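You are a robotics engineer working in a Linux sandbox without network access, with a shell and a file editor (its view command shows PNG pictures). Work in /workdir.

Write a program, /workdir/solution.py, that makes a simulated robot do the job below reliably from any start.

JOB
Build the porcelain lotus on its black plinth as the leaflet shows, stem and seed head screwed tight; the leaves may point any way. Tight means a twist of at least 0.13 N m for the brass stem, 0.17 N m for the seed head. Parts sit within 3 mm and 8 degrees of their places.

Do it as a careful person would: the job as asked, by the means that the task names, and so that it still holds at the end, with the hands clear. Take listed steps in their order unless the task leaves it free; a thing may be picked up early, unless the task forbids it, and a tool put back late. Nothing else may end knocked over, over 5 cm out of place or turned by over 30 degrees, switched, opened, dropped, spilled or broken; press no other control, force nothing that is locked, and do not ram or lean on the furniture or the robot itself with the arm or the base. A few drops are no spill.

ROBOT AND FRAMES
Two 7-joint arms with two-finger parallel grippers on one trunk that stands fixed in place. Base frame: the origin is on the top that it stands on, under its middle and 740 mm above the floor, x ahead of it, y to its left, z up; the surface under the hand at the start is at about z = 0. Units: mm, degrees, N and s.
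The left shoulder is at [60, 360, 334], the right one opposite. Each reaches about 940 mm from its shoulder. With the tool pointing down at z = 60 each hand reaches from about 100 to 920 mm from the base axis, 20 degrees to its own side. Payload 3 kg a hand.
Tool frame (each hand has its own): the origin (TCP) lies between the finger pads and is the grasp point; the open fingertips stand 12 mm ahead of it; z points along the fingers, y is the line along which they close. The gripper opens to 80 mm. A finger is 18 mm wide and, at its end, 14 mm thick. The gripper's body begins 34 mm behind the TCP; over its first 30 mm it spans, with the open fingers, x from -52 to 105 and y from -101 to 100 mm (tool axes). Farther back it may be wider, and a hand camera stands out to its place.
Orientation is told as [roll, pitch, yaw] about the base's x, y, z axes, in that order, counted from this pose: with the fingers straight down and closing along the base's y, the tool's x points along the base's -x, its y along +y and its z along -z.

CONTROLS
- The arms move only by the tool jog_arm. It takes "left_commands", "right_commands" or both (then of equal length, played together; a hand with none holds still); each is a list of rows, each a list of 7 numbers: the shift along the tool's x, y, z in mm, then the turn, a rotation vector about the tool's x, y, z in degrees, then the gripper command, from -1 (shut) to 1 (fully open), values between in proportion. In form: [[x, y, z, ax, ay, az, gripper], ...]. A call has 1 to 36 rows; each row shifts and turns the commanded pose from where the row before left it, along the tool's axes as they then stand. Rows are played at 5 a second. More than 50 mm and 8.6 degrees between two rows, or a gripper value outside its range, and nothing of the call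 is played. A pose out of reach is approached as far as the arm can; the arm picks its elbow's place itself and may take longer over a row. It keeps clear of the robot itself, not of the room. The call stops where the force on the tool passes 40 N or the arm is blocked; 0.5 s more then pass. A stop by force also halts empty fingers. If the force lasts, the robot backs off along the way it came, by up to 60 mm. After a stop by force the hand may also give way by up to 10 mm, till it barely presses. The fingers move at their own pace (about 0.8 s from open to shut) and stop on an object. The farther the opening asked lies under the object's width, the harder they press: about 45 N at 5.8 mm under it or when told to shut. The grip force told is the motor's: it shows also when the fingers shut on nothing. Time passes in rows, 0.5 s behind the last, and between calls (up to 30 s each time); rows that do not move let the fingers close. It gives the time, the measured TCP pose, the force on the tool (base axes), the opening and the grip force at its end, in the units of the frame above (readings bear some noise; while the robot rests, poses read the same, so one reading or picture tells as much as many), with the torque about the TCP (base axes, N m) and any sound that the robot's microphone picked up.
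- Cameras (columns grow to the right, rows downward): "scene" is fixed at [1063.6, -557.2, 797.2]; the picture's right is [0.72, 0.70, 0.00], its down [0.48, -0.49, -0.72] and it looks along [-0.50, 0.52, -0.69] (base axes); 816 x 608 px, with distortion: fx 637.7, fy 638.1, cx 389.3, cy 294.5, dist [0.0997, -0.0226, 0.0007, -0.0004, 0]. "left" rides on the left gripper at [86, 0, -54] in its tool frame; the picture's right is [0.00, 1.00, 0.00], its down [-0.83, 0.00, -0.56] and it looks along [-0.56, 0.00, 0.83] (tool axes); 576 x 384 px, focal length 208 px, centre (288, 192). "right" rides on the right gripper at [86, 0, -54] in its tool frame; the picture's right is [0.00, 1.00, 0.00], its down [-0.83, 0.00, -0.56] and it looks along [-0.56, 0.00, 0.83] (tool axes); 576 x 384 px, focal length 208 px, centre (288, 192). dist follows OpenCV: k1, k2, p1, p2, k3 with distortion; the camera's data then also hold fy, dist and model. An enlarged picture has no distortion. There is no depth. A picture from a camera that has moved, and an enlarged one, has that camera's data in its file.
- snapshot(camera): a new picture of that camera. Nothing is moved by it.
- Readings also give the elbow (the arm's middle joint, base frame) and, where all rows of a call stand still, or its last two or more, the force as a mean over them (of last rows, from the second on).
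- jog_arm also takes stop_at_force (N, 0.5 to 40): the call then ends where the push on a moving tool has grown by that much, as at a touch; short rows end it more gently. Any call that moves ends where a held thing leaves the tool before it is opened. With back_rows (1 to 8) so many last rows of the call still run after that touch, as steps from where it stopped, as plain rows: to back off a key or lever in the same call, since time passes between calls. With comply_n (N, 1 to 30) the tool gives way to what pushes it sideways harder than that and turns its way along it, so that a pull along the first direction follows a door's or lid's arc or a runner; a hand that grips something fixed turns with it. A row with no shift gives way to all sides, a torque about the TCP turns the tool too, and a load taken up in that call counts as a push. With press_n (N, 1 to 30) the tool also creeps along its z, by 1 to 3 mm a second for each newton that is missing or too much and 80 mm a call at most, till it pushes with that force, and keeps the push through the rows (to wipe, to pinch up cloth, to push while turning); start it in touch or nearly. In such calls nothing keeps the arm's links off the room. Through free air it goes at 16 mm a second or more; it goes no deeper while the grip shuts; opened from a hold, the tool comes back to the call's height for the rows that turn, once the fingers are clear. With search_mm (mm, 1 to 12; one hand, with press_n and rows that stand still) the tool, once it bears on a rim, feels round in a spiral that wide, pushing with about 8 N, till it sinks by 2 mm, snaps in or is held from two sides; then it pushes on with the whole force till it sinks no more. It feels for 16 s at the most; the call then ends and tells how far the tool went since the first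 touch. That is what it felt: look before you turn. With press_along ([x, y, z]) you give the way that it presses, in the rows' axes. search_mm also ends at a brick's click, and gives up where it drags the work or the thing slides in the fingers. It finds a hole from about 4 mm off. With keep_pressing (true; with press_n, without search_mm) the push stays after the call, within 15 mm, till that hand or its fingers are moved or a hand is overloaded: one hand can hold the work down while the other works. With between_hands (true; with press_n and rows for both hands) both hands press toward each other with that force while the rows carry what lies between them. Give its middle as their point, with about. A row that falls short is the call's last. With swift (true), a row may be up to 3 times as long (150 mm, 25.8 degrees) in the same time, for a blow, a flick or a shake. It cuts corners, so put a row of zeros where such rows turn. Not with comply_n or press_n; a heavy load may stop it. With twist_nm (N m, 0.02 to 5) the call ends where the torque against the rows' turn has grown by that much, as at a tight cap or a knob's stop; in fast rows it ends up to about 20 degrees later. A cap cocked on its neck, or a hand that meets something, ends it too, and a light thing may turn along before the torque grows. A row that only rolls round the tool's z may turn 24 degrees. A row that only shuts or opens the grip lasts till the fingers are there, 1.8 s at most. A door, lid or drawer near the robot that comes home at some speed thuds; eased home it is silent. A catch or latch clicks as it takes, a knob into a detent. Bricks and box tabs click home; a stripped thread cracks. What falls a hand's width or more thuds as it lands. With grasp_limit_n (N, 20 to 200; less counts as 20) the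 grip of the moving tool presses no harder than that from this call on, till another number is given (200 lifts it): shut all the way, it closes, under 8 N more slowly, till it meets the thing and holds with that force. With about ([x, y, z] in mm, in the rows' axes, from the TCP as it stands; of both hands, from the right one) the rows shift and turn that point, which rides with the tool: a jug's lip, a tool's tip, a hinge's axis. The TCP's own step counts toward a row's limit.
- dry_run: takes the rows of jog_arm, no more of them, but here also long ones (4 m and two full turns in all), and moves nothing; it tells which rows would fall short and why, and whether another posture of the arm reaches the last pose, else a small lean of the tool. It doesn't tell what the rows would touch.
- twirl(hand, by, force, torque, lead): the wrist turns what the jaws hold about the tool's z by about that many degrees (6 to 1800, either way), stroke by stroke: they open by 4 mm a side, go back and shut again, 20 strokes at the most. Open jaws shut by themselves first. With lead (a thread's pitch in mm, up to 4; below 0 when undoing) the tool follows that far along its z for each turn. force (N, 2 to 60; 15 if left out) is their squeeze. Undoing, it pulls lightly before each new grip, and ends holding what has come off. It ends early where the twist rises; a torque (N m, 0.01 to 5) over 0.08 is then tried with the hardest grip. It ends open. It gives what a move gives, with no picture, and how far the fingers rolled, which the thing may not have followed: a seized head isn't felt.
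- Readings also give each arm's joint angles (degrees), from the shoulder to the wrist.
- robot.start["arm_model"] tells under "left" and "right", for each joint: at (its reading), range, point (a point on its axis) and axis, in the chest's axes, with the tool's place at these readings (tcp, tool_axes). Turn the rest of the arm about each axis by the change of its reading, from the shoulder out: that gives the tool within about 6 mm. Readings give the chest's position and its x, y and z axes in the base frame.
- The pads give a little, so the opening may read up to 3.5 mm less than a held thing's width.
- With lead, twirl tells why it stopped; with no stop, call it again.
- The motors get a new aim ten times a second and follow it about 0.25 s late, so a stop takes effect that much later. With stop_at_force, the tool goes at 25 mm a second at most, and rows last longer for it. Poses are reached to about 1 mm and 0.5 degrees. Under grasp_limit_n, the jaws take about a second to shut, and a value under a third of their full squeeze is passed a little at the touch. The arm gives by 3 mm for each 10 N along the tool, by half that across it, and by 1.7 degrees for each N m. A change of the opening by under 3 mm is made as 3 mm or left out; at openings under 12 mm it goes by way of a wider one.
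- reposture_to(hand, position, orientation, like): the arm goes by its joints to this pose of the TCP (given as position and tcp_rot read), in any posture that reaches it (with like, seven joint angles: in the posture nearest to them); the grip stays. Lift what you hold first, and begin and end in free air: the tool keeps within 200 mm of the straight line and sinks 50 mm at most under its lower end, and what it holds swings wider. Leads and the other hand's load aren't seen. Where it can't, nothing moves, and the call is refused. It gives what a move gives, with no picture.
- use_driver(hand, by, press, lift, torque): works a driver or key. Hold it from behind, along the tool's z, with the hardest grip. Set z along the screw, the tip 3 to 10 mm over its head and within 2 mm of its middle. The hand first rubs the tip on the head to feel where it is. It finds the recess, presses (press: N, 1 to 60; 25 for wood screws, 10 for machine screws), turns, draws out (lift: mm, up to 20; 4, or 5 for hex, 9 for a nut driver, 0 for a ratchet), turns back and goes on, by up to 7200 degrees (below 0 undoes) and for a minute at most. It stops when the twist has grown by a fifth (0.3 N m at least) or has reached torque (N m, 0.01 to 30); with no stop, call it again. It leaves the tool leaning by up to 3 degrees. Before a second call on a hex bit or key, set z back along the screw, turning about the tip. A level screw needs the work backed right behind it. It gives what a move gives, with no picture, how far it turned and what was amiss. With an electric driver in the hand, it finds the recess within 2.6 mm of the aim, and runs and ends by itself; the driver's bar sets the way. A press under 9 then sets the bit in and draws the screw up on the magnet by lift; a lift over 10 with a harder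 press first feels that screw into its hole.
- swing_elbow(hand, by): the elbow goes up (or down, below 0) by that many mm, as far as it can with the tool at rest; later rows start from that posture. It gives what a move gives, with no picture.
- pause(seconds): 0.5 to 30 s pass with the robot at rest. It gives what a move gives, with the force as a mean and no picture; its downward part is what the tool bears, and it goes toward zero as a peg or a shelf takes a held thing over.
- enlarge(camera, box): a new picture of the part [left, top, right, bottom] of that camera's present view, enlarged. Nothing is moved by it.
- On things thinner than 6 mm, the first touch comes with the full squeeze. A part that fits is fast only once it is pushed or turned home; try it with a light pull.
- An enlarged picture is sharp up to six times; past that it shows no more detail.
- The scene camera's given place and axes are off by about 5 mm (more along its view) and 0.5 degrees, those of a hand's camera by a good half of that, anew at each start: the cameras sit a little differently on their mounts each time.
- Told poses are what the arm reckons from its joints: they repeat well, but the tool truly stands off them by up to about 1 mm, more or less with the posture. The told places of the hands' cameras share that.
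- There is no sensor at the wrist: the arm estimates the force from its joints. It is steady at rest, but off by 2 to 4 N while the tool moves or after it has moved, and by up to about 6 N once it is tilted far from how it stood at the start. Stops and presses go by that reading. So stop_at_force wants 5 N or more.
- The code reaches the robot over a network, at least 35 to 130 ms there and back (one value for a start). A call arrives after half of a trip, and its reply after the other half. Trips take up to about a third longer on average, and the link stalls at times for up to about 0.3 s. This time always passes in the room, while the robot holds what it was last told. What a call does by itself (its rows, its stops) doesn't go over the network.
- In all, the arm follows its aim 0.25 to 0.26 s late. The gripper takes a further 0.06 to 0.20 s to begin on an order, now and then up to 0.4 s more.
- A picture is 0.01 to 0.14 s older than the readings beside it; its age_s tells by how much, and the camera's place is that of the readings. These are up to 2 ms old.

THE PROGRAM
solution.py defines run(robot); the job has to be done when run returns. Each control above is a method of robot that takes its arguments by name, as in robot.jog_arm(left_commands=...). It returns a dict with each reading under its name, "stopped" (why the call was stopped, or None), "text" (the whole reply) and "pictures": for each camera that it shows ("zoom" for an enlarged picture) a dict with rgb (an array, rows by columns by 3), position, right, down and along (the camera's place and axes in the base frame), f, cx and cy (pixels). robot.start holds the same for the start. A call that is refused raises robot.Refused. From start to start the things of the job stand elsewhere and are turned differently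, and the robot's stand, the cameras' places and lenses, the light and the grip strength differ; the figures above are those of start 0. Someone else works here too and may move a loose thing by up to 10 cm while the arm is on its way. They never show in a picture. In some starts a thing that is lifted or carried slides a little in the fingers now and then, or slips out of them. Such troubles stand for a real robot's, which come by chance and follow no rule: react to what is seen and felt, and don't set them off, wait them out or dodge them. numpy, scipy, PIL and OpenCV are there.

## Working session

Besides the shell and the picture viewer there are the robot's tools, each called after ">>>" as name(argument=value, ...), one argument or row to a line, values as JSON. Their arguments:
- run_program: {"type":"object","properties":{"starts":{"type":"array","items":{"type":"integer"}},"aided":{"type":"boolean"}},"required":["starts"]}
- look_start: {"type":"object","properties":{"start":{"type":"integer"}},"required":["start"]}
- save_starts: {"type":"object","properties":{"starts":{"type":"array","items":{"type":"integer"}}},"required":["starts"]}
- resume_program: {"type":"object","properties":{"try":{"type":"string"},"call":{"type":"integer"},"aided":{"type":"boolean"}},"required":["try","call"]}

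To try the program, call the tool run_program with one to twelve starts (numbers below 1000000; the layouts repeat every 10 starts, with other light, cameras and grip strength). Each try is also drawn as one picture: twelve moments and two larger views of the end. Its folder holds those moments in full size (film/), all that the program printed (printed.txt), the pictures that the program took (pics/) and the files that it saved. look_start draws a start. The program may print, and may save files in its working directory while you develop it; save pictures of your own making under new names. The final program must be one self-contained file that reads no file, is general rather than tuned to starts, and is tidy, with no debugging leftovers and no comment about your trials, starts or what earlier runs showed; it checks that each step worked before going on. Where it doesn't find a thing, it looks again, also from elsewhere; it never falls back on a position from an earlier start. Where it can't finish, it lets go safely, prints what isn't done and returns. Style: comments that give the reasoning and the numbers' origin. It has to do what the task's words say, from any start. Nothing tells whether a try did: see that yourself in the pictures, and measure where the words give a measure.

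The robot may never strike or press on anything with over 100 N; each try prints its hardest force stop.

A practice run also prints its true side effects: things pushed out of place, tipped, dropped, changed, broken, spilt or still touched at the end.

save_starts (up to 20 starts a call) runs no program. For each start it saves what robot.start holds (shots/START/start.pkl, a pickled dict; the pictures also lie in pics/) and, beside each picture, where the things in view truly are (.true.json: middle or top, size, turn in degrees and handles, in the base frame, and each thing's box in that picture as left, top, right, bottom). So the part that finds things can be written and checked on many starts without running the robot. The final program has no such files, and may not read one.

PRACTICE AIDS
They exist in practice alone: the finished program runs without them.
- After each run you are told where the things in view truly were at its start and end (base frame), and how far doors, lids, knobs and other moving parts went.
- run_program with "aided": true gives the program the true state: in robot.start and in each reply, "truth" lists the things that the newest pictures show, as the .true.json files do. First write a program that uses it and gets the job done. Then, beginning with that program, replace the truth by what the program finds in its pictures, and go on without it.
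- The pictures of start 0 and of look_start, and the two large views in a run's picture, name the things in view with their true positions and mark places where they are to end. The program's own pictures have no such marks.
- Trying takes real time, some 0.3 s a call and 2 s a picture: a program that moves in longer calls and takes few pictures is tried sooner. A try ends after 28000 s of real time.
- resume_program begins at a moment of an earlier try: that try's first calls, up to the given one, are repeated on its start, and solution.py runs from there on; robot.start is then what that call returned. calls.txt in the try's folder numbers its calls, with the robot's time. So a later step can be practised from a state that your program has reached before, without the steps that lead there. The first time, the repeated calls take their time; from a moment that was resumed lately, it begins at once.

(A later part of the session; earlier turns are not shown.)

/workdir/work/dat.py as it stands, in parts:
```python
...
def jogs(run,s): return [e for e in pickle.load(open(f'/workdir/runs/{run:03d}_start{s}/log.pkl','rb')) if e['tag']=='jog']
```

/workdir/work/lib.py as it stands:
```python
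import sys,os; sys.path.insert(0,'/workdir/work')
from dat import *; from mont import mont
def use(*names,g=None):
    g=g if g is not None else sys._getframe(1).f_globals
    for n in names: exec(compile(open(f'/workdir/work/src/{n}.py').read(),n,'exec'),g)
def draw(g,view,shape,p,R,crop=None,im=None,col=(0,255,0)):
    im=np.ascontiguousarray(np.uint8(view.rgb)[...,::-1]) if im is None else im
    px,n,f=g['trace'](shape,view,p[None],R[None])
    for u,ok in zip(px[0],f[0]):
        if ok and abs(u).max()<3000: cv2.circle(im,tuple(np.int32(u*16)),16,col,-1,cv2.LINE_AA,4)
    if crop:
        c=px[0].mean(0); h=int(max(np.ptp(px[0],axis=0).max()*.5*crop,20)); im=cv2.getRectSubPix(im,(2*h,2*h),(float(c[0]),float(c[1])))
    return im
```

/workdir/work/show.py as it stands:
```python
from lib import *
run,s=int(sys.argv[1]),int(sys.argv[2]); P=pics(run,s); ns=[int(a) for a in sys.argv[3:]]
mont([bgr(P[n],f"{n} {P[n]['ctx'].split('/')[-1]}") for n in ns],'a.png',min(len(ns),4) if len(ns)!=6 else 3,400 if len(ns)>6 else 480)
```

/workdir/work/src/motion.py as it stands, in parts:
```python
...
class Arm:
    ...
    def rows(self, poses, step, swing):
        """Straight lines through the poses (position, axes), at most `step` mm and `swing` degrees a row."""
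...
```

```bash
cd /workdir; for s in 41 46 47 48; do echo "--- $s"; grep -n -m1 -B12 -A2 "SETBACK" runs/019_start$s/log.txt | grep -v "look_at" | cut -c1-190; grep -m1 " hold " runs/019_start$s/log.txt; done; for s in 40 42 43 44; do grep -m1 " hold " runs/019_start$s/log.txt;  grep -m4 "turn right 24 " runs/019_start$s/log.txt; done
```

```text
--- 41
23-[  74.3]     turn right 237 T [0.24, -0.14, -0.02] F [0.8, 0.0, 1.8] 23.1 7.9 [466.  -19.4 187.6]
25-[  85.4]     turn right 237 T [0.16, -0.01, -0.01] F [3.7, 0.1, 1.0] 22.3 7.9 [465.8 -19.4 186.3]
27-[  96.0]     turn right 237 T [-0.02, 0.19, 0.12] F [5.6, -12.4, 3.6] 23.2 7.7 [463.7 -26.9 185.8]
29-[ 107.4]     turn right 237 T [0.1, 0.07, 0.16] F [4.5, -6.8, 1.2] 22.7 7.9 [457.  -34.3 182. ]
31-[ 118.7]     turn right 237 T [-0.1, 0.0, 0.1] F [5.6, -2.4, 0.3] 22.8 7.9 [454.9 -35.5 183.3]
33-[ 140.7]     turn right 24 T [-0.2, -0.26, 0.47] F [5.2, -5.9, 3.0] 23.3 23.1 [449.  -42.5  46.2]
34-[ 145.2]    jog tighten_foot right stopped in row 1 (right hand): the held thing left the tool; [] [] [457.0, -54.1, 47.5] [0.7, -4.1, 2.3] 0.0
35:[ 145.2] SETBACK in tighten_foot the jaws did not close on the stem's foot
36-[ 162.0] ALL inspect lotus_plin:21/73/0 brass_stem:121/-163/0
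37-[ 162.0]   #18 fit_plinth 0.49 plinth [453.95 -17.76   0.  ] ax [ 0.   0.  57.3] yaw 72.9 TRUE [450.0, -30.0, 21.0] yaw 73.0 tilt 0
[  46.8]   hold left [470.8  15.5  42.5] [0.2, 1.2, 22.5]
--- 46
21-[  65.6]     turn right 237 T [-0.21, 0.08, -0.16] F [7.9, -9.7, 2.0] 23.6 8.0 [471.   33.9 188.9]
23-[  77.5]     turn right 237 T [-0.02, 0.01, 0.09] F [-1.0, -3.0, 2.0] 24.1 8.0 [466.8  33.6 189.4]
25-[  87.0]     turn right 237 T [0.06, 0.05, 0.14] F [5.4, -9.5, 0.7] 23.8 8.0 [466.9  26.5 188.2]
27-[  98.5]     turn right 237 T [0.01, 0.11, -0.13] F [3.4, -1.3, 0.8] 23.9 8.0 [461.7  25.1 186.9]
29-[ 109.6]     turn right 237 T [-0.04, -0.27, -0.07] F [1.3, -0.4, 0.7] 24.3 8.0 [461.6  24.9 185.9]
31-[ 120.5]     turn right 237 T [-0.02, 0.09, 0.07] F [3.0, -10.5, 3.7] 23.9 8.0 [460.6  18.6 186.3]
33:[ 140.9] SETBACK in tighten_foot the jaws did not close on the stem's foot
34-[ 158.7] ALL inspect lotus_plin:21/49/0 brass_stem:121/-170/0
35-[ 158.7]   #18 fit_plinth 0.29 plinth [457.84  30.29   0.  ] ax [ 0.   0.  57.3] yaw 51.1 TRUE [444.0, 42.0, 21.0] yaw 49.0 tilt 0
[  48.4]   hold left [471.7  66.8  43.7] [-0.7, -0.4, 20.0]
--- 47
25-[  86.6]     turn right 237 T [0.11, -0.06, -0.19] F [1.4, -0.8, -0.1] 35.3 8.0 [466.2 -23.4 186.7]
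27-[  97.4]     turn right 237 T [-0.21, 0.09, -0.09] F [6.3, -9.0, 1.5] 34.8 8.0 [465.4 -30.  187.3]
29-[ 108.7]     turn right 237 T [-0.07, -0.04, -0.11] F [5.9, 1.8, 1.9] 35.1 8.0 [462.7 -30.5 185.3]
31-[ 119.7]     turn right 237 T [0.01, 0.01, 0.1] F [5.0, -7.5, 6.6] 34.4 7.8 [460.6 -36.  187. ]
33-[ 139.7]    jog tighten_foot right stopped in row 1 (right hand): the force on the tool passed  [] [] [465.9, -45.4, 47.3] [-0.8, -2.8, 2.5] 22.7
34-[ 141.1]     turn right 24 T [0.11, -0.15, 0.41] F [0.0, 0.7, 0.4] 27.9 22.7 [462.4 -45.   47.1]
35-[ 148.1]     turn right 24 T [0.24, -0.32, 0.27] F [-1.2, -3.1, -0.6] 25.9 22.7 [461.9 -42.6  45.7]
36-[ 152.2]    jog tighten_foot right stopped in row 1 (right hand): the held thing left the tool; [] [] [466.5, -46.2, 46.2] [-0.2, -2.8, 0.3] 0.0
37:[ 152.2] SETBACK in tighten_foot the jaws did not close on the stem's foot
38-[ 166.8] ALL inspect lotus_plin:21/71/0 brass_stem:121/-171/0
39-[ 166.8]   #18 fit_plinth 0.58 plinth [458.91 -22.69   0.  ] ax [ 0.   0.  57.3] yaw 69.9 TRUE [461.0, -22.0, 21.0] yaw 71.0 tilt 0
[  48.8]   hold left [470.7  16.5  42.4] [1.3, 2.2, 22.7]
--- 48
23-[  78.9]     turn right 237 T [0.07, 0.19, -0.01] F [1.6, 2.5, 1.2] 32.0 8.0 [465.6 -20.9 187.5]
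25-[  89.7]     turn right 237 T [-0.53, 0.25, 0.04] F [5.6, -13.2, 7.6] 31.7 7.7 [464.5 -29.2 188.8]
27-[ 101.5]     turn right 237 T [-0.36, -0.17, -0.09] F [-17.7, -4.3, 8.5] 32.4 8.0 [457.4 -29.7 185.4]
29-[ 113.0]     turn right 237 T [-0.18, -0.2, -0.03] F [7.5, 3.0, 0.2] 31.9 8.0 [461.9 -36.7 182.6]
31-[ 124.4]     turn right 237 T [-0.12, 0.19, -0.03] F [4.7, 5.6, 1.8] 31.9 8.0 [460.7 -36.9 181.9]
33-[ 141.5]    jog tighten_foot right stopped in row 2 (left hand): the force on the tool passed i [] [] [462.7, -51.2, 45.4] [0.5, -3.0, -0.3] 36.0
34:[ 143.3] SETBACK in tighten_foot the jaws did not close on the stem's foot
35-[ 160.6] ALL inspect lotus_plin:21/73/0 brass_stem:121/-159/0
36-[ 160.6]   #18 fit_plinth 0.47 plinth [461.58 -20.4    0.  ] ax [ 0.   0.  57.3] yaw 72.8 TRUE [458.0, -32.0, 21.0] yaw 73.0 tilt 0
[  48.8]   hold left [472.4  16.9  42.2] [-4.8, -3.4, 21.9]
[  46.2]   hold left [471.7  16.1  43.3] [-3.4, 0.0, 23.4]
[ 135.5]     turn right 24 T [0.12, 0.13, -0.24] F [1.1, 2.1, 2.7] 31.5 23.0 [463.2 -37.   46.3]
[ 142.4]     turn right 24 T [0.0, 0.21, 0.09] F [-0.1, 1.2, 4.3] 31.2 23.0 [463.  -37.3  46. ]
[ 147.8]     turn right 24 T [-0.02, 0.21, -0.08] F [0.3, 0.8, 3.5] 31.1 23.0 [462.7 -37.5  46. ]
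[ 249.5]     turn right 24 T [0.0, 0.19, -0.17] F [3.2, 0.7, 2.5] 30.7 22.6 [461.2 -40.3  46.5]
[  50.9]   hold left [470.4  65.2  43. ] [-4.9, 3.4, 21.0]
[ 146.1]     turn right 24 T [0.11, -0.05, 0.3] F [1.3, 0.8, 2.3] 26.9 23.4 [468.2  31.   46.4]
[ 152.5]     turn right 24 T [-0.11, 0.05, 0.31] F [3.6, 1.0, 0.5] 27.1 23.4 [468.4  32.2  44.8]
[ 159.0]     turn right 24 T [0.05, 0.17, 0.24] F [2.6, 0.6, -0.1] 27.0 23.4 [468.5  32.5  46.3]
[  49.5]   hold left [470.7  18.6  42. ] [-0.2, 1.4, 21.6]
[ 136.2]     turn right 24 T [-0.03, 0.16, -0.17] F [2.3, 2.1, 2.4] 25.1 23.6 [465.4 -23.5  46.1]
[ 142.8]     turn right 24 T [0.08, 0.16, 0.13] F [5.8, 2.7, 1.7] 24.9 23.2 [465.  -21.3  45.2]
[ 149.1]     turn right 24 T [-0.12, 0.11, -0.13] F [3.9, 1.0, 2.5] 25.2 23.2 [465.3 -20.8  45.1]
[  48.0]   hold left [469.6  15.9  42.7] [1.0, -0.8, 21.6]
[ 144.3]     turn right 24 T [-0.27, 0.07, 0.39] F [-0.1, -0.3, 1.8] 25.8 23.2 [470.3 -15.3  46.1]
[ 151.1]     turn right 24 T [-0.1, -0.1, 0.28] F [-0.2, -3.6, -1.0] 27.4 23.5 [470.  -17.5  45.6]
[ 157.8]     turn right 24 T [-0.37, -0.13, 0.3] F [0.1, 0.3, 1.4] 26.7 23.5 [470.2 -15.9  45.8]
```

```bash
cd /workdir/work
cat > jl2.py <<'E'
import sys; from dat import *
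run,s,t0,t1=int(sys.argv[1]),int(sys.argv[2]),float(sys.argv[3]),float(sys.argv[4])
np.set_printoptions(suppress=True, precision=1, linewidth=200)
for e in jogs(run,s):
    if t0<=e['clock']<=t1:
        h=e['hand'];r=e['r']; rows=np.array(e['rows'])
        print(f"{e['clock']:6.1f}",e['ctx'][:8],h[0],rows[:,:6].sum(0)[[2,5]],'R',r['right_position'],round(r['right_tcp_rot'][2]),r['right_force'],r['right_width'],'L',r['left_position'],r['left_force'],r['left_elbow'] if len(sys.argv)>5 else '')
E
python3 jl2.py 19 46 44 88; python3 jl2.py 19 42 48 76; ls ../runs/019_start46/film | head -20
```

```text
  46.6 hold_pli l [399.1 -61.3] R [472.8, 39.3, 254.5] -21 [0.3, -0.4, 1.5] 16.0 L [470.4, 67.2, 49.5] [-2.1, -0.5, -1.8] 
  48.4 hold_pli l [0. 0.] R [472.8, 39.3, 254.7] -21 [0.3, -0.2, 1.6] 16.0 L [471.7, 66.8, 43.7] [-0.7, -0.4, 20.0] 
  55.2 screw r [ -10.2 -241.4] R [469.9, 40.1, 264.3] -140 [0.0, 0.0, 0.5] 22.0 L [472.1, 66.5, 43.6] [-0.4, -0.4, 22.4] 
  58.8 screw r [74.5  0.1] R [469.6, 39.7, 189.9] -140 [-2.7, -0.9, 0.8] 22.0 L [472.1, 66.5, 43.6] [-0.4, -0.4, 22.5] 
  60.1 stroke r [ 0.1 -0.1] R [467.9, 38.1, 190.0] -140 [-0.6, 0.6, 0.5] 22.0 L [472.1, 66.5, 43.6] [-0.4, -0.4, 22.4] 
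  60.9 stroke r [ 0.3 -0.1] R [466.5, 37.8, 189.5] -140 [-0.7, 0.4, -0.7] 22.0 L [472.1, 66.5, 43.6] [-0.4, -0.4, 22.6] 
  61.6 stroke r [-0.2 -0.2] R [466.3, 37.9, 189.5] -140 [-0.3, -0.8, 0.7] 22.0 L [472.1, 66.5, 43.6] [-0.4, -0.4, 22.4] 
  62.8 stroke r [0. 0.] R [467.6, 38.3, 189.6] -140 [-2.8, -0.3, 0.6] 8.0 L [472.1, 66.5, 43.6] [-0.4, -0.4, 22.5] 
  65.6 roll r [  0.8 236.7] R [471.0, 33.9, 188.9] -17 [7.9, -9.7, 2.0] 8.0 L [471.9, 66.8, 43.9] [-0.4, 0.3, 23.1] 
  67.4 stroke r [0. 0.] R [471.3, 32.3, 188.9] -18 [-0.3, 1.2, -1.1] 21.8 L [471.8, 66.8, 43.7] [-0.7, -0.3, 23.0] 
  70.2 roll r [   0.  -236.7] R [466.3, 38.6, 188.4] -139 [-1.0, -0.6, -0.7] 21.8 L [471.7, 66.9, 43.7] [-0.9, -0.3, 22.7] 
  71.5 stroke r [-0.9  0.2] R [467.1, 33.4, 189.8] -140 [-0.6, -1.0, -2.3] 21.8 L [471.7, 66.9, 43.7] [-0.9, -0.4, 22.8] 
  72.3 stroke r [0.4 0.1] R [466.4, 34.4, 188.4] -140 [-2.0, -1.4, -0.8] 21.8 L [471.7, 66.9, 43.7] [-0.9, -0.4, 22.5] 
  73.1 stroke r [-1.   0.1] R [466.5, 34.2, 190.1] -140 [1.2, -1.9, -1.4] 21.8 L [471.7, 66.9, 43.6] [-0.9, -0.4, 23.1] 
  74.5 stroke r [0. 0.] R [467.0, 33.8, 190.4] -140 [0.7, -2.4, 0.1] 8.0 L [471.7, 66.9, 43.6] [-0.9, -0.5, 23.2] 
  77.5 roll r [  0.8 236.7] R [466.8, 33.6, 189.4] -17 [-1.0, -3.0, 2.0] 8.0 L [471.7, 66.8, 43.6] [-0.9, -0.4, 23.2] 
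  78.9 stroke r [0. 0.] R [466.6, 33.5, 189.6] -17 [-1.4, -0.5, -0.3] 21.8 L [471.7, 66.9, 43.6] [-1.0, -0.4, 23.2] 
  81.7 roll r [   0.  -236.7] R [466.1, 34.0, 188.9] -140 [-0.4, -0.6, 0.5] 21.8 L [472.2, 66.7, 43.7] [-1.4, 0.4, 21.0] 
  83.0 stroke r [ 0.8 -0. ] R [463.1, 30.7, 188.3] -140 [0.6, 0.3, -0.9] 21.8 L [472.2, 66.7, 43.7] [-1.4, 0.4, 20.8] 
  84.2 stroke r [0. 0.] R [463.2, 30.5, 188.4] -140 [0.9, -0.3, -0.7] 8.0 L [472.2, 66.7, 43.7] [-1.4, 0.3, 21.0] 
  87.0 roll r [  0.8 236.7] R [466.9, 26.5, 188.2] -18 [5.4, -9.5, 0.7] 8.0 L [471.7, 66.3, 43.9] [-1.6, 0.0, 22.8] 
  49.0 hold_pli l [399.7 -61.4] R [470.4, 39.2, 255.0] -22 [0.4, -0.1, 0.5] 15.8 L [468.6, 65.7, 49.2] [-5.4, 4.1, -1.4] 
  50.9 hold_pli l [0. 0.] R [470.4, 39.2, 255.1] -22 [0.4, -0.1, 0.5] 15.8 L [470.4, 65.2, 43.0] [-4.9, 3.4, 21.0] 
  57.9 screw r [ -10.2 -241.6] R [469.0, 38.9, 264.7] -140 [0.0, 1.2, 0.4] 22.0 L [470.4, 65.2, 43.0] [-4.9, 3.4, 21.1] 
  61.5 screw r [74.9 -0.2] R [468.7, 38.1, 189.8] -140 [1.4, -0.3, 2.2] 22.0 L [470.5, 65.2, 43.0] [-4.9, 3.4, 21.5] 
  62.9 stroke r [-1.  -0.3] R [469.9, 39.1, 190.6] -140 [0.4, 0.2, 0.9] 22.0 L [470.4, 65.2, 43.0] [-4.9, 3.4, 20.9] 
  63.8 stroke r [-0.1  0.2] R [469.8, 39.1, 190.5] -140 [0.5, 0.3, 0.9] 22.0 L [470.4, 65.2, 43.0] [-5.0, 3.4, 21.0] 
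  64.6 stroke r [-0.2  0.2] R [469.2, 38.0, 190.4] -140 [0.6, 0.9, 1.1] 22.0 L [470.4, 65.2, 43.0] [-5.0, 3.4, 21.1] 
  65.8 stroke r [0. 0.] R [468.9, 38.4, 190.5] -140 [-0.4, 2.2, 1.4] 7.9 L [470.4, 65.2, 43.0] [-5.0, 3.4, 21.1] 
  68.7 roll r [  0.8 236.7] R [471.2, 38.4, 190.1] -17 [5.7, 4.7, 0.9] 7.9 L [470.5, 65.2, 43.0] [-5.0, 3.4, 21.1] 
  70.6 stroke r [0. 0.] R [471.3, 38.5, 190.2] -18 [-0.1, 0.7, 0.8] 22.0 L [470.4, 65.2, 43.0] [-5.0, 3.4, 21.1] 
  73.4 roll r [   0.  -236.7] R [469.2, 38.2, 190.3] -140 [1.3, 0.1, 0.5] 22.0 L [470.4, 65.2, 43.0] [-5.0, 3.4, 21.1] 
  74.8 stroke r [ 0.1 -0.1] R [469.8, 39.4, 190.3] -140 [1.5, -1.1, 0.0] 22.0 L [470.5, 65.2, 43.0] [-4.9, 3.4, 21.2] 
  75.6 stroke r [ 0.5 -0.2] R [470.1, 38.2, 189.0] -140 [1.2, -0.4, 0.5] 22.0 L [470.5, 65.2, 43.0] [-5.0, 3.4, 21.2] 
00_0s.png
01_15s.png
02_40s.png
03_61s.png
04_84s.png
05_104s.png
06_134s.png
07_162s.png
08_205s.png
09_241s.png
10_298s.png
11_333s.png
```

```bash
cd /workdir; for s in 46 41 42; do echo "--- $s"; grep -E "look_at|threaded|mount" runs/019_start$s/log.txt | head -10 | cut -c1-170; done; cd work; python3 show.py 19 46 11 12 13 14
```

```text
--- 46
[   1.6] mount right [-1.04  0.13  0.64 -0.   -0.   -0.11]
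[   3.4] mount left [ 1.98 -2.11 -3.44 -0.    0.    0.04]
[  37.7]   threaded base [469.8   39.77  35.  ] lowest 35.0 tcp [472.1  40.8 189.5] (np.float64(23.50017453314672), array([ 0.1, -0.2,  0. ])) [-3.3, -0.3, -1.1]
[  58.8]   #11 look_at 0.59 stem [466.84  38.25  34.7 ] ax [ 0.   0.  57.3] yaw 0.0 TRUE [471.0, 41.0, 125.0] yaw 159.0 tilt 0
[  70.2]   #12 look_at 0.57 stem [466.4   34.18  34.44] ax [ 0.   0.  57.3] yaw 0.0 TRUE [467.0, 34.0, 125.0] yaw -78.0 tilt 0
[  81.7]   #13 look_at 0.59 stem [462.81  30.75  33.2 ] ax [ 0.   0.  57.3] yaw 0.0 TRUE [467.0, 34.0, 124.0] yaw 46.0 tilt 0
[  91.7]   #14 look_at 0.57 stem [460.86  25.25  31.75] ax [ 0.   0.  57.3] yaw 0.0 TRUE [462.0, 25.0, 123.0] yaw 170.0 tilt 0
[ 103.0]   #15 look_at 0.58 stem [461.27  25.57  31.95] ax [ 0.   0.  57.3] yaw 0.0 TRUE [462.0, 25.0, 122.0] yaw -66.0 tilt 0
[ 113.8]   #16 look_at 0.60 stem [457.91  22.33  30.82] ax [ 0.   0.  57.3] yaw 0.0 TRUE [462.0, 25.0, 121.0] yaw 58.0 tilt 0
[ 125.1]   #17 look_at 0.56 stem [456.16  17.7   29.99] ax [ 0.   0.  57.3] yaw 0.0 TRUE [457.0, 17.0, 121.0] yaw -156.0 tilt 0
--- 41
[   1.4] mount right [-0.99 -0.08  0.2  -0.    0.   -0.2 ]
[   3.6] mount left [-0.36  4.23 -3.43  0.   -0.    0.29]
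[  35.7]   threaded base [469.46 -11.18  35.26] lowest 35.0 tcp [471.  -10.2 190.1] (np.float64(22.899825466853272), array([-0.1, -0.2,  0. ])) [-2.4, -3.8, -0.2]
[  57.0]   #11 look_at 0.59 stem [465.9  -13.4   34.83] ax [ 0.   0.  57.3] yaw 0.0 TRUE [470.0, -10.0, 126.0] yaw 158.0 tilt 0
[  68.4]   #12 look_at 0.64 stem [464.46 -19.46  33.4 ] ax [ 0.   0.  57.3] yaw 0.0 TRUE [465.0, -19.0, 125.0] yaw -80.0 tilt 0
[  78.7]   #13 look_at 0.61 stem [464.57 -19.47  32.69] ax [ 0.   0.  57.3] yaw 0.0 TRUE [465.0, -19.0, 124.0] yaw 43.0 tilt 0
[  89.5]   #14 look_at 0.60 stem [460.49 -22.81  31.01] ax [ 0.   0.  57.3] yaw 0.0 TRUE [465.0, -19.0, 123.0] yaw 166.0 tilt 0
[ 100.7]   #15 look_at 0.62 stem [455.24 -31.93  28.34] ax [ 0.   0.  57.3] yaw 0.0 TRUE [457.0, -30.0, 122.0] yaw -62.0 tilt 0
[ 112.0]   #16 look_at 0.62 stem [453.97 -35.26  28.41] ax [ 0.   0.  57.3] yaw 0.0 TRUE [456.0, -34.0, 122.0] yaw 62.0 tilt 0
[ 122.8]   #17 look_at 0.57 stem [450.72 -39.86  27.29] ax [ 0.   0.  57.3] yaw 0.0 TRUE [456.0, -35.0, 121.0] yaw -154.0 tilt 0
--- 42
[   1.6] mount right [-2.27  0.32 -5.17  0.   -0.   -0.18]
[   3.6] mount left [ 2.18  1.14 -4.27  0.    0.    0.09]
[  39.3]   threaded base [468.95  38.72  35.14] lowest 35.0 tcp [470.1  39.4 189.6] (np.float64(23.19999999999999), array([ 0. , -0.2,  0. ])) [0.1, -0.8, 0.8]
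[  61.5]   #11 look_at 0.64 stem [469.57  38.52  35.69] ax [ 0.   0.  57.3] yaw 0.0 TRUE [470.0, 40.0, 126.0] yaw 159.0 tilt 0
[  73.4]   #12 look_at 0.66 stem [469.68  38.2   34.84] ax [ 0.   0.  57.3] yaw 0.0 TRUE [470.0, 40.0, 125.0] yaw -79.0 tilt 0
[  84.7]   #13 look_at 0.65 stem [469.74  38.17  33.74] ax [ 0.   0.  57.3] yaw 0.0 TRUE [470.0, 39.0, 124.0] yaw 45.0 tilt 0
[  96.0]   #14 look_at 0.66 stem [469.48  37.94  33.21] ax [ 0.   0.  57.3] yaw 0.0 TRUE [470.0, 39.0, 123.0] yaw 169.0 tilt 0
[ 107.5]   #15 look_at 0.65 stem [469.71  38.17  32.24] ax [ 0.   0.  57.3] yaw 0.0 TRUE [470.0, 39.0, 122.0] yaw -66.0 tilt 0
[ 117.9]   #16 look_at 0.65 stem [470.01  38.06  31.52] ax [ 0.   0.  57.3] yaw 0.0 TRUE [470.0, 39.0, 121.0] yaw 57.0 tilt 0
[ 128.8]   #17 look_at 0.67 stem [470.07  38.27  30.74] ax [ 0.   0.  57.3] yaw 0.0 TRUE [470.0, 39.0, 121.0] yaw -144.0 tilt 0
```

View /workdir/work/a.png

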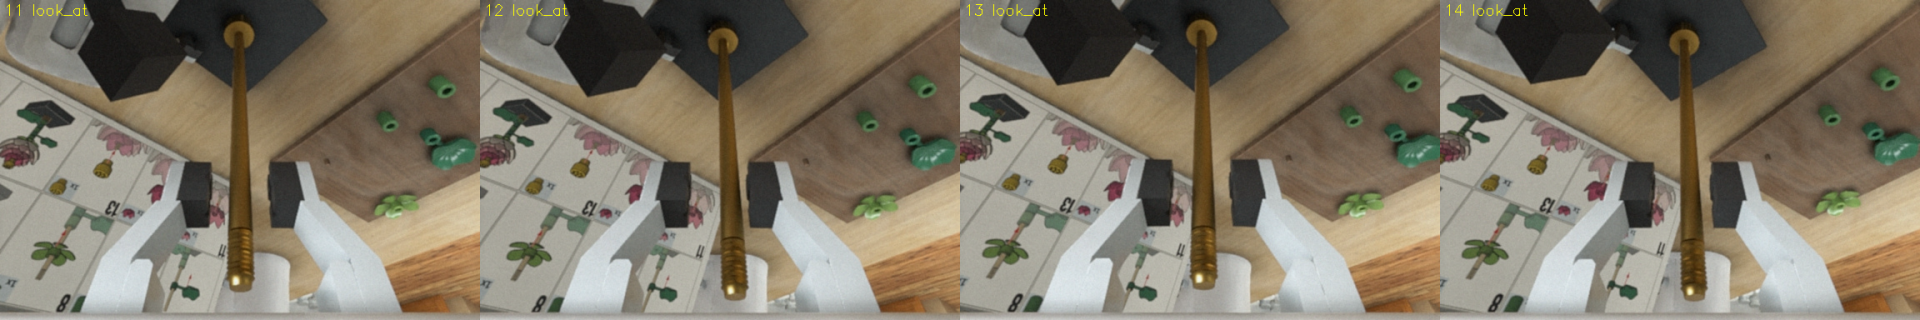

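```bash
cd /workdir; grep -n -A42 "== 7" runs/019_start40/log.txt | grep -v "fit_plinth" | cut -c1-200; echo; grep -n -A24 "== 7" runs/019_start48/log.txt | grep -v "fit_plinth"| cut -c1-200
```

```text
149:[ 517.1] == 7 widest ring elbows [[184.0, -590.9, 529.0], [165.9, 356.8, 643.0]]
151-[ 524.5]   #90 recognise widest ring at [364.   352.56  20.  ] 0.81 widest ring [370.83 352.44  10.  ] ax [-0.   0.  57.3] yaw 2.3 TRUE [371.0, 353.0, 32.0] yaw -42.0 tilt 0
152-[ 524.5]   grasp left [370.83 352.44  30.5 ] (np.float64(0.0), array([-0., -0.,  0.]))
153-[ 528.5]   #91 line_up 0.68 widest ring [370.6  353.03  10.  ] ax [-0.   0.  57.3] yaw 2.0 TRUE [371.0, 353.0, 32.0] yaw -42.0 tilt 0
154-[ 537.8]     picked widest ring [-0.04  0.07 20.4 ] ax [  0.1  -0.2 -57.3] yaw -124.9 w 16.8 30.8
155-[ 540.6] SETBACK in look_in_hand the widest ring slipped out
156-[ 546.0] ALL inspect lotus_plin:21/80/0 stem_bead:120/-28/4 large_lotu:68/3/5 stem_bead:88/-109/4 small_lotu:101/3/5 stem_bead:55/92/0 sepal_ring:135/-171/4 widest_pet:22/-108/0 brass_stem:121/-16
158-[ 546.0]   #92 inspect 0.19 widest ring [461.57 -34.15 149.36] ax [ 0.   0.  57.3] yaw 44.0 TRUE [605.0, -62.0, 22.0] yaw -108.0 tilt 0
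159-[ 550.2] ALL inspect lotus_plin:21/80/0 stem_bead:120/-28/4 large_lotu:68/3/5 stem_bead:88/-109/4 small_lotu:101/3/5 stem_bead:55/92/0 sepal_ring:135/-171/4 widest_pet:22/-108/0 brass_stem:121/-16
161-[ 550.2]   #93 inspect 0.19 widest ring [462.45 -28.73 134.53] ax [ 0.   0.  57.3] yaw 44.6 TRUE [605.0, -62.0, 22.0] yaw -108.0 tilt 0
163-[ 558.0]   #98 recognise widest ring at [606.  -53.3  20. ] 0.76 widest ring [604.69 -60.48   0.  ] ax [-0.  -0.  57.3] yaw 27.5 TRUE [605.0, -62.0, 22.0] yaw -108.0 tilt 0
164-[ 558.0]   grasp right [604.69 -60.48  20.5 ] (np.float64(190.0), array([-0.,  0.,  0.]))
165-[ 565.8]   #99 line_up 0.70 widest ring [605.86 -61.74   0.  ] ax [-0.  -0.  57.3] yaw 27.4 TRUE [605.0, -62.0, 22.0] yaw -108.0 tilt 0
166-[ 575.0]     picked widest ring [ 0.27  0.07 20.3 ] ax [  0.1  -0.2 -57.3] yaw 70.5 w 16.8 30.9
167-[ 579.9]   #100 look_in_hand 0.15 widest ring [520.88  -6.96 240.5 ] ax [-2.05 -0.41 57.26] yaw -144.4 TRUE [524.0, -6.0, 249.0] yaw 84.0 tilt 46
168-[ 579.9] SETBACK in look_in_hand the widest ring cannot be made out in the hand
169-[ 589.5]    jog put_back right stopped in row 1 (right hand): the force on the tool changed [] [] [605.7, -61.1, 25.7] [-0.1, -1.9, 0.6] 16.8
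170-[ 599.9] ALL inspect lotus_plin:21/80/0 stem_bead:120/-19/4 large_lotu:68/26/5 stem_bead:88/-93/4 small_lotu:102/15/4 stem_bead:55/92/0 sepal_ring:135/-161/4 widest_pet:22/-116/0 brass_stem:121/-1
172-[ 599.9]   #101 inspect 0.22 widest ring [461.05 -28.48 133.91] ax [ 0.   0.  57.3] yaw 2.9 TRUE [604.0, -61.0, 22.0] yaw -116.0 tilt 0
173-[ 603.5] ALL inspect lotus_plin:21/80/0 stem_bead:120/-19/4 large_lotu:68/26/5 stem_bead:88/-93/4 small_lotu:102/15/4 stem_bead:55/92/0 sepal_ring:135/-161/4 widest_pet:22/-116/0 brass_stem:121/-1
175-[ 603.5]   #102 inspect 0.19 widest ring [460.8  -33.79 144.72] ax [ 0.   0.  57.3] yaw 42.9 TRUE [604.0, -61.0, 22.0] yaw -116.0 tilt 0
177-[ 611.1]   #107 recognise widest ring at [604.   -54.03  20.  ] 0.80 widest ring [604.3  -59.71   0.  ] ax [-0.  -0.  57.3] yaw 19.4 TRUE [604.0, -61.0, 22.0] yaw -116.0 tilt 0
178-[ 611.1]   grasp right [604.3  -59.71  20.5 ] (np.float64(190.0), array([-0.,  0.,  0.]))
179-[ 618.9]   #108 line_up 0.70 widest ring [604.89 -61.34   0.  ] ax [-0.  -0.  57.3] yaw 19.8 TRUE [604.0, -61.0, 22.0] yaw -116.0 tilt 0
180-[ 627.2]     picked widest ring [ 0.11  0.14 20.4 ] ax [  0.3   -0.4  -57.29] yaw 83.8 w 16.8 30.7
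181-[ 633.1]   #109 look_in_hand 0.59 widest ring [516.69 -47.56 230.29] ax [-2.5   0.79 57.24] yaw 169.8 TRUE [515.0, -47.0, 251.0] yaw 34.0 tilt 0
182-[ 633.1]     held widest ring [-1.49 -0.11 24.19] ax [  2.66  -0.03 -57.24] yaw -173.7 w 16.8
183-[ 634.5]   #110 post [461.4  -30.93   0.  ] plinth [459.13 -26.43   0.  ]
184-[ 636.0]   #111 look_in_hand 0.57 widest ring [460.89 -31.82 222.55] ax [-2.99  2.07 57.18] yaw 168.9 TRUE [459.0, -31.0, 243.0] yaw 34.0 tilt 0
185-[ 636.0]     held widest ring [-1.52 -0.38 23.98] ax [  3.53   0.67 -57.18] yaw -150.2 w 16.8
186-[ 641.9]   threaded base [461.51 -30.59 155.57] lowest 156.2 tcp [461.4 -30.5 179.6] (np.float64(-18.723045091054374), array([ 0.8,  3.3, -0. ])) [-0.4, -1.7, -0.4]
187-[ 646.8] ALL inspect lotus_plin:21/80/0 stem_bead:120/-18/4 large_lotu:68/25/4 stem_bead:88/-94/4 small_lotu:101/16/4 stem_bead:55/92/0 sepal_ring:135/-160/4 widest_pet:162/35/4 brass_stem:121/-16
189-[ 646.8]   #112 inspect 0.50 widest ring [461.82 -28.41 140.91] ax [ 0.   0.  57.3] yaw 34.8 TRUE [462.0, -30.0, 162.0] yaw 35.0 tilt 4
190-[ 646.8] == 8 wide ring elbows [[189.1, -603.9, 508.8], [167.0, 360.0, 643.0]]

225:[ 830.5] == 7 widest ring elbows [[109.9, -333.9, 655.8], [164.0, 358.0, 643.0]]
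227-[ 837.7]   #120 recognise widest ring at [420.   383.45  20.  ] 0.86 widest ring [423.73 381.55  10.  ] ax [-0.  -0.  57.3] yaw 7.9 TRUE [424.0, 381.0, 32.0] yaw 98.0 tilt 0
228-[ 837.7]   grasp left [423.73 381.55  30.5 ] (np.float64(0.0), array([ 0., -0.,  0.]))
229-[ 841.6]   #121 line_up 0.70 widest ring [423.15 380.8   10.  ] ax [-0.  -0.  57.3] yaw 7.8 TRUE [424.0, 381.0, 32.0] yaw 98.0 tilt 0
230-[ 850.6]     picked widest ring [-0.44 -0.04 21.4 ] ax [ -0.3    0.1  -57.29] yaw -28.8 w 16.8 40.6
231-[ 853.7]   #122 look_in_hand 0.54 widest ring [496.65 -12.59 229.95] ax [-1.88  1.12 57.25] yaw -11.3 TRUE [496.0, -12.0, 250.0] yaw 80.0 tilt 0
232-[ 853.7]     held widest ring [-1.64 -0.11 24.63] ax [  1.96   0.61 -57.26] yaw 33.1 w 16.8
233-[ 855.8]   #123 post [437.88   4.98   0.  ] plinth [436.91   6.49   0.  ]
234-[ 857.3]   #124 look_in_hand 0.25 widest ring [426.34  10.   225.53] ax [20.93 -6.46 52.95] yaw -11.6 TRUE [439.0, 5.0, 162.0] yaw 66.0 tilt 4
235-[ 857.3] SETBACK in look_in_hand the widest ring cannot be made out in the hand
236-[ 858.3]    jog put_back left stopped in row 1 (left hand): the held thing left the tool;  [] [] [436.1, 6.7, 249.9] [-1.1, -1.4, -1.3] 0.0
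237-[ 858.3] SETBACK in put_back the left hand did not get through: stopped in row 1 (left hand): the held thing left the tool; the commanded pose is now the measured one
238-[ 858.3] END
```

```bash
cd /workdir/work; ls -la . src; wc -l src/*; cat build.sh; cat ed.py
```

```text
.:
total 13428
drwxr-xr-x 5 agent agent    4096 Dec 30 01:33 .
drwxr-xr-x 8 agent agent    4096 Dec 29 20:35 ..
-rw-r--r-- 1 agent agent  942151 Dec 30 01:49 a.png
-rw-r--r-- 1 agent agent 2012998 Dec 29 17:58 b.png
-rw-r--r-- 1 agent agent    3228 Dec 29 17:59 base0.py
-rwxr-xr-x 1 agent agent     279 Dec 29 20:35 build.sh
-rw-r--r-- 1 agent agent 2242688 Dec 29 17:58 c.png
-rw-r--r-- 1 agent agent    2293 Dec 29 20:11 cal.pkl
-rw-r--r-- 1 agent agent    2293 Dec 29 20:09 cal_plinth.pkl
-rw-r--r-- 1 agent agent     710 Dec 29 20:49 dat.py
-rw-r--r-- 1 agent agent     458 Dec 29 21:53 ed.py
-rw-r--r-- 1 agent agent     505 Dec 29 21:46 jl.py
-rw-r--r-- 1 agent agent     529 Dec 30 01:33 jl2.py
-rw-r--r-- 1 agent agent    1706 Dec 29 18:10 kin.py
-rw-r--r-- 1 agent agent 2160278 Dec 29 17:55 leaf.png
-rw-r--r-- 1 agent agent     744 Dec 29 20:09 lib.py
-rw-r--r-- 1 agent agent 3166453 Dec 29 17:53 m0.png
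-rw-r--r-- 1 agent agent 3062128 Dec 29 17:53 m1.png
-rw-r--r-- 1 agent agent     736 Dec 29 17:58 mont.py
-rw-r--r-- 1 agent agent     244 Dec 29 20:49 show.py
-rw-r--r-- 1 agent agent     747 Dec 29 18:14 side.py
drwxr-xr-x 2 agent agent    4096 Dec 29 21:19 src
drwxr-xr-x 2 agent agent    4096 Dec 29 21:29 src_v1
drwxr-xr-x 2 agent agent    4096 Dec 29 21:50 src_v2
-rw-r--r-- 1 agent agent     769 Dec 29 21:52 t_age.py
-rw-r--r-- 1 agent agent     785 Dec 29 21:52 t_bd.py
-rw-r--r-- 1 agent agent    1524 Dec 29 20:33 t_bead.py
-rw-r--r-- 1 agent agent    1485 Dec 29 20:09 t_cal.py
-rw-r--r-- 1 agent agent    3392 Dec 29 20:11 t_cal2.py
-rw-r--r-- 1 agent agent    3580 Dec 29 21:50 t_find.py
-rw-r--r-- 1 agent agent    1542 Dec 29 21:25 t_head.py
-rw-r--r-- 1 agent agent     489 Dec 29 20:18 t_lay.py
-rw-r--r-- 1 agent agent    1165 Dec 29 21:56 t_ly.py
-rw-r--r-- 1 agent agent     803 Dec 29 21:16 t_pad.py
-rw-r--r-- 1 agent agent     582 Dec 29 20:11 t_set.py
-rw-r--r-- 1 agent agent    1224 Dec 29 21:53 t_set2.py
-rw-r--r-- 1 agent agent    2848 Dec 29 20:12 t_shape.py
-rw-r--r-- 1 agent agent    2111 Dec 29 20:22 t_st.py
-rw-r--r-- 1 agent agent     649 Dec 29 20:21 t_sv.py
-rw-r--r-- 1 agent agent    1889 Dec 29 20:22 t_tip.py

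src:
total 108
drwxr-xr-x 2 agent agent  4096 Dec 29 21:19 .
drwxr-xr-x 5 agent agent  4096 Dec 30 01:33 ..
-rw-r--r-- 1 agent agent  5197 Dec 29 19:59 data1.py
-rw-r--r-- 1 agent agent  5810 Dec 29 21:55 dev.py
-rw-r--r-- 1 agent agent  7341 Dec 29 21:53 hand.py
-rw-r--r-- 1 agent agent 22741 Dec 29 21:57 job.py
-rw-r--r-- 1 agent agent  4236 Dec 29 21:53 motion.py
-rw-r--r-- 1 agent agent 21491 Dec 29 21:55 parts.py
-rw-r--r-- 1 agent agent  8642 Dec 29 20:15 vision.py
-rw-r--r-- 1 agent agent  1104 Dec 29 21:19 x_dry.py
-rw-r--r-- 1 agent agent  2976 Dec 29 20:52 x_torque.py
   97 src/data1.py
   93 src/dev.py
  151 src/hand.py
  435 src/job.py
  104 src/motion.py
  393 src/parts.py
  162 src/vision.py
   18 src/x_dry.py
   42 src/x_torque.py
 1495 total
#!/bin/sh
cd /workdir/work/src
if [ "$1" = final ]; then cat motion.py vision.py parts.py hand.py job.py > ../../solution.py
else cat motion.py vision.py parts.py hand.py job.py dev.py $1 > ../../solution.py; fi
python3 -m py_compile ../../solution.py && wc -l ../../solution.py
def sub(path, a, b, n=1):
    path='/workdir/work/src/'+path+'.py' if '.' not in path else path
    s=open(path).read()
    assert s.count(a)>=1, (path, a[:60])
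    assert n==0 or s.count(a)==1, ('ambiguous', path, a[:60])
    open(path,'w').write(s.replace(a,b))
def cut(path, start, end, new):
    path='/workdir/work/src/'+path+'.py'
    s=open(path).read(); a=s.index(start); b=s.index(end,a) if end else len(s)
    open(path,'w').write(s[:a]+new+s[b:])
```

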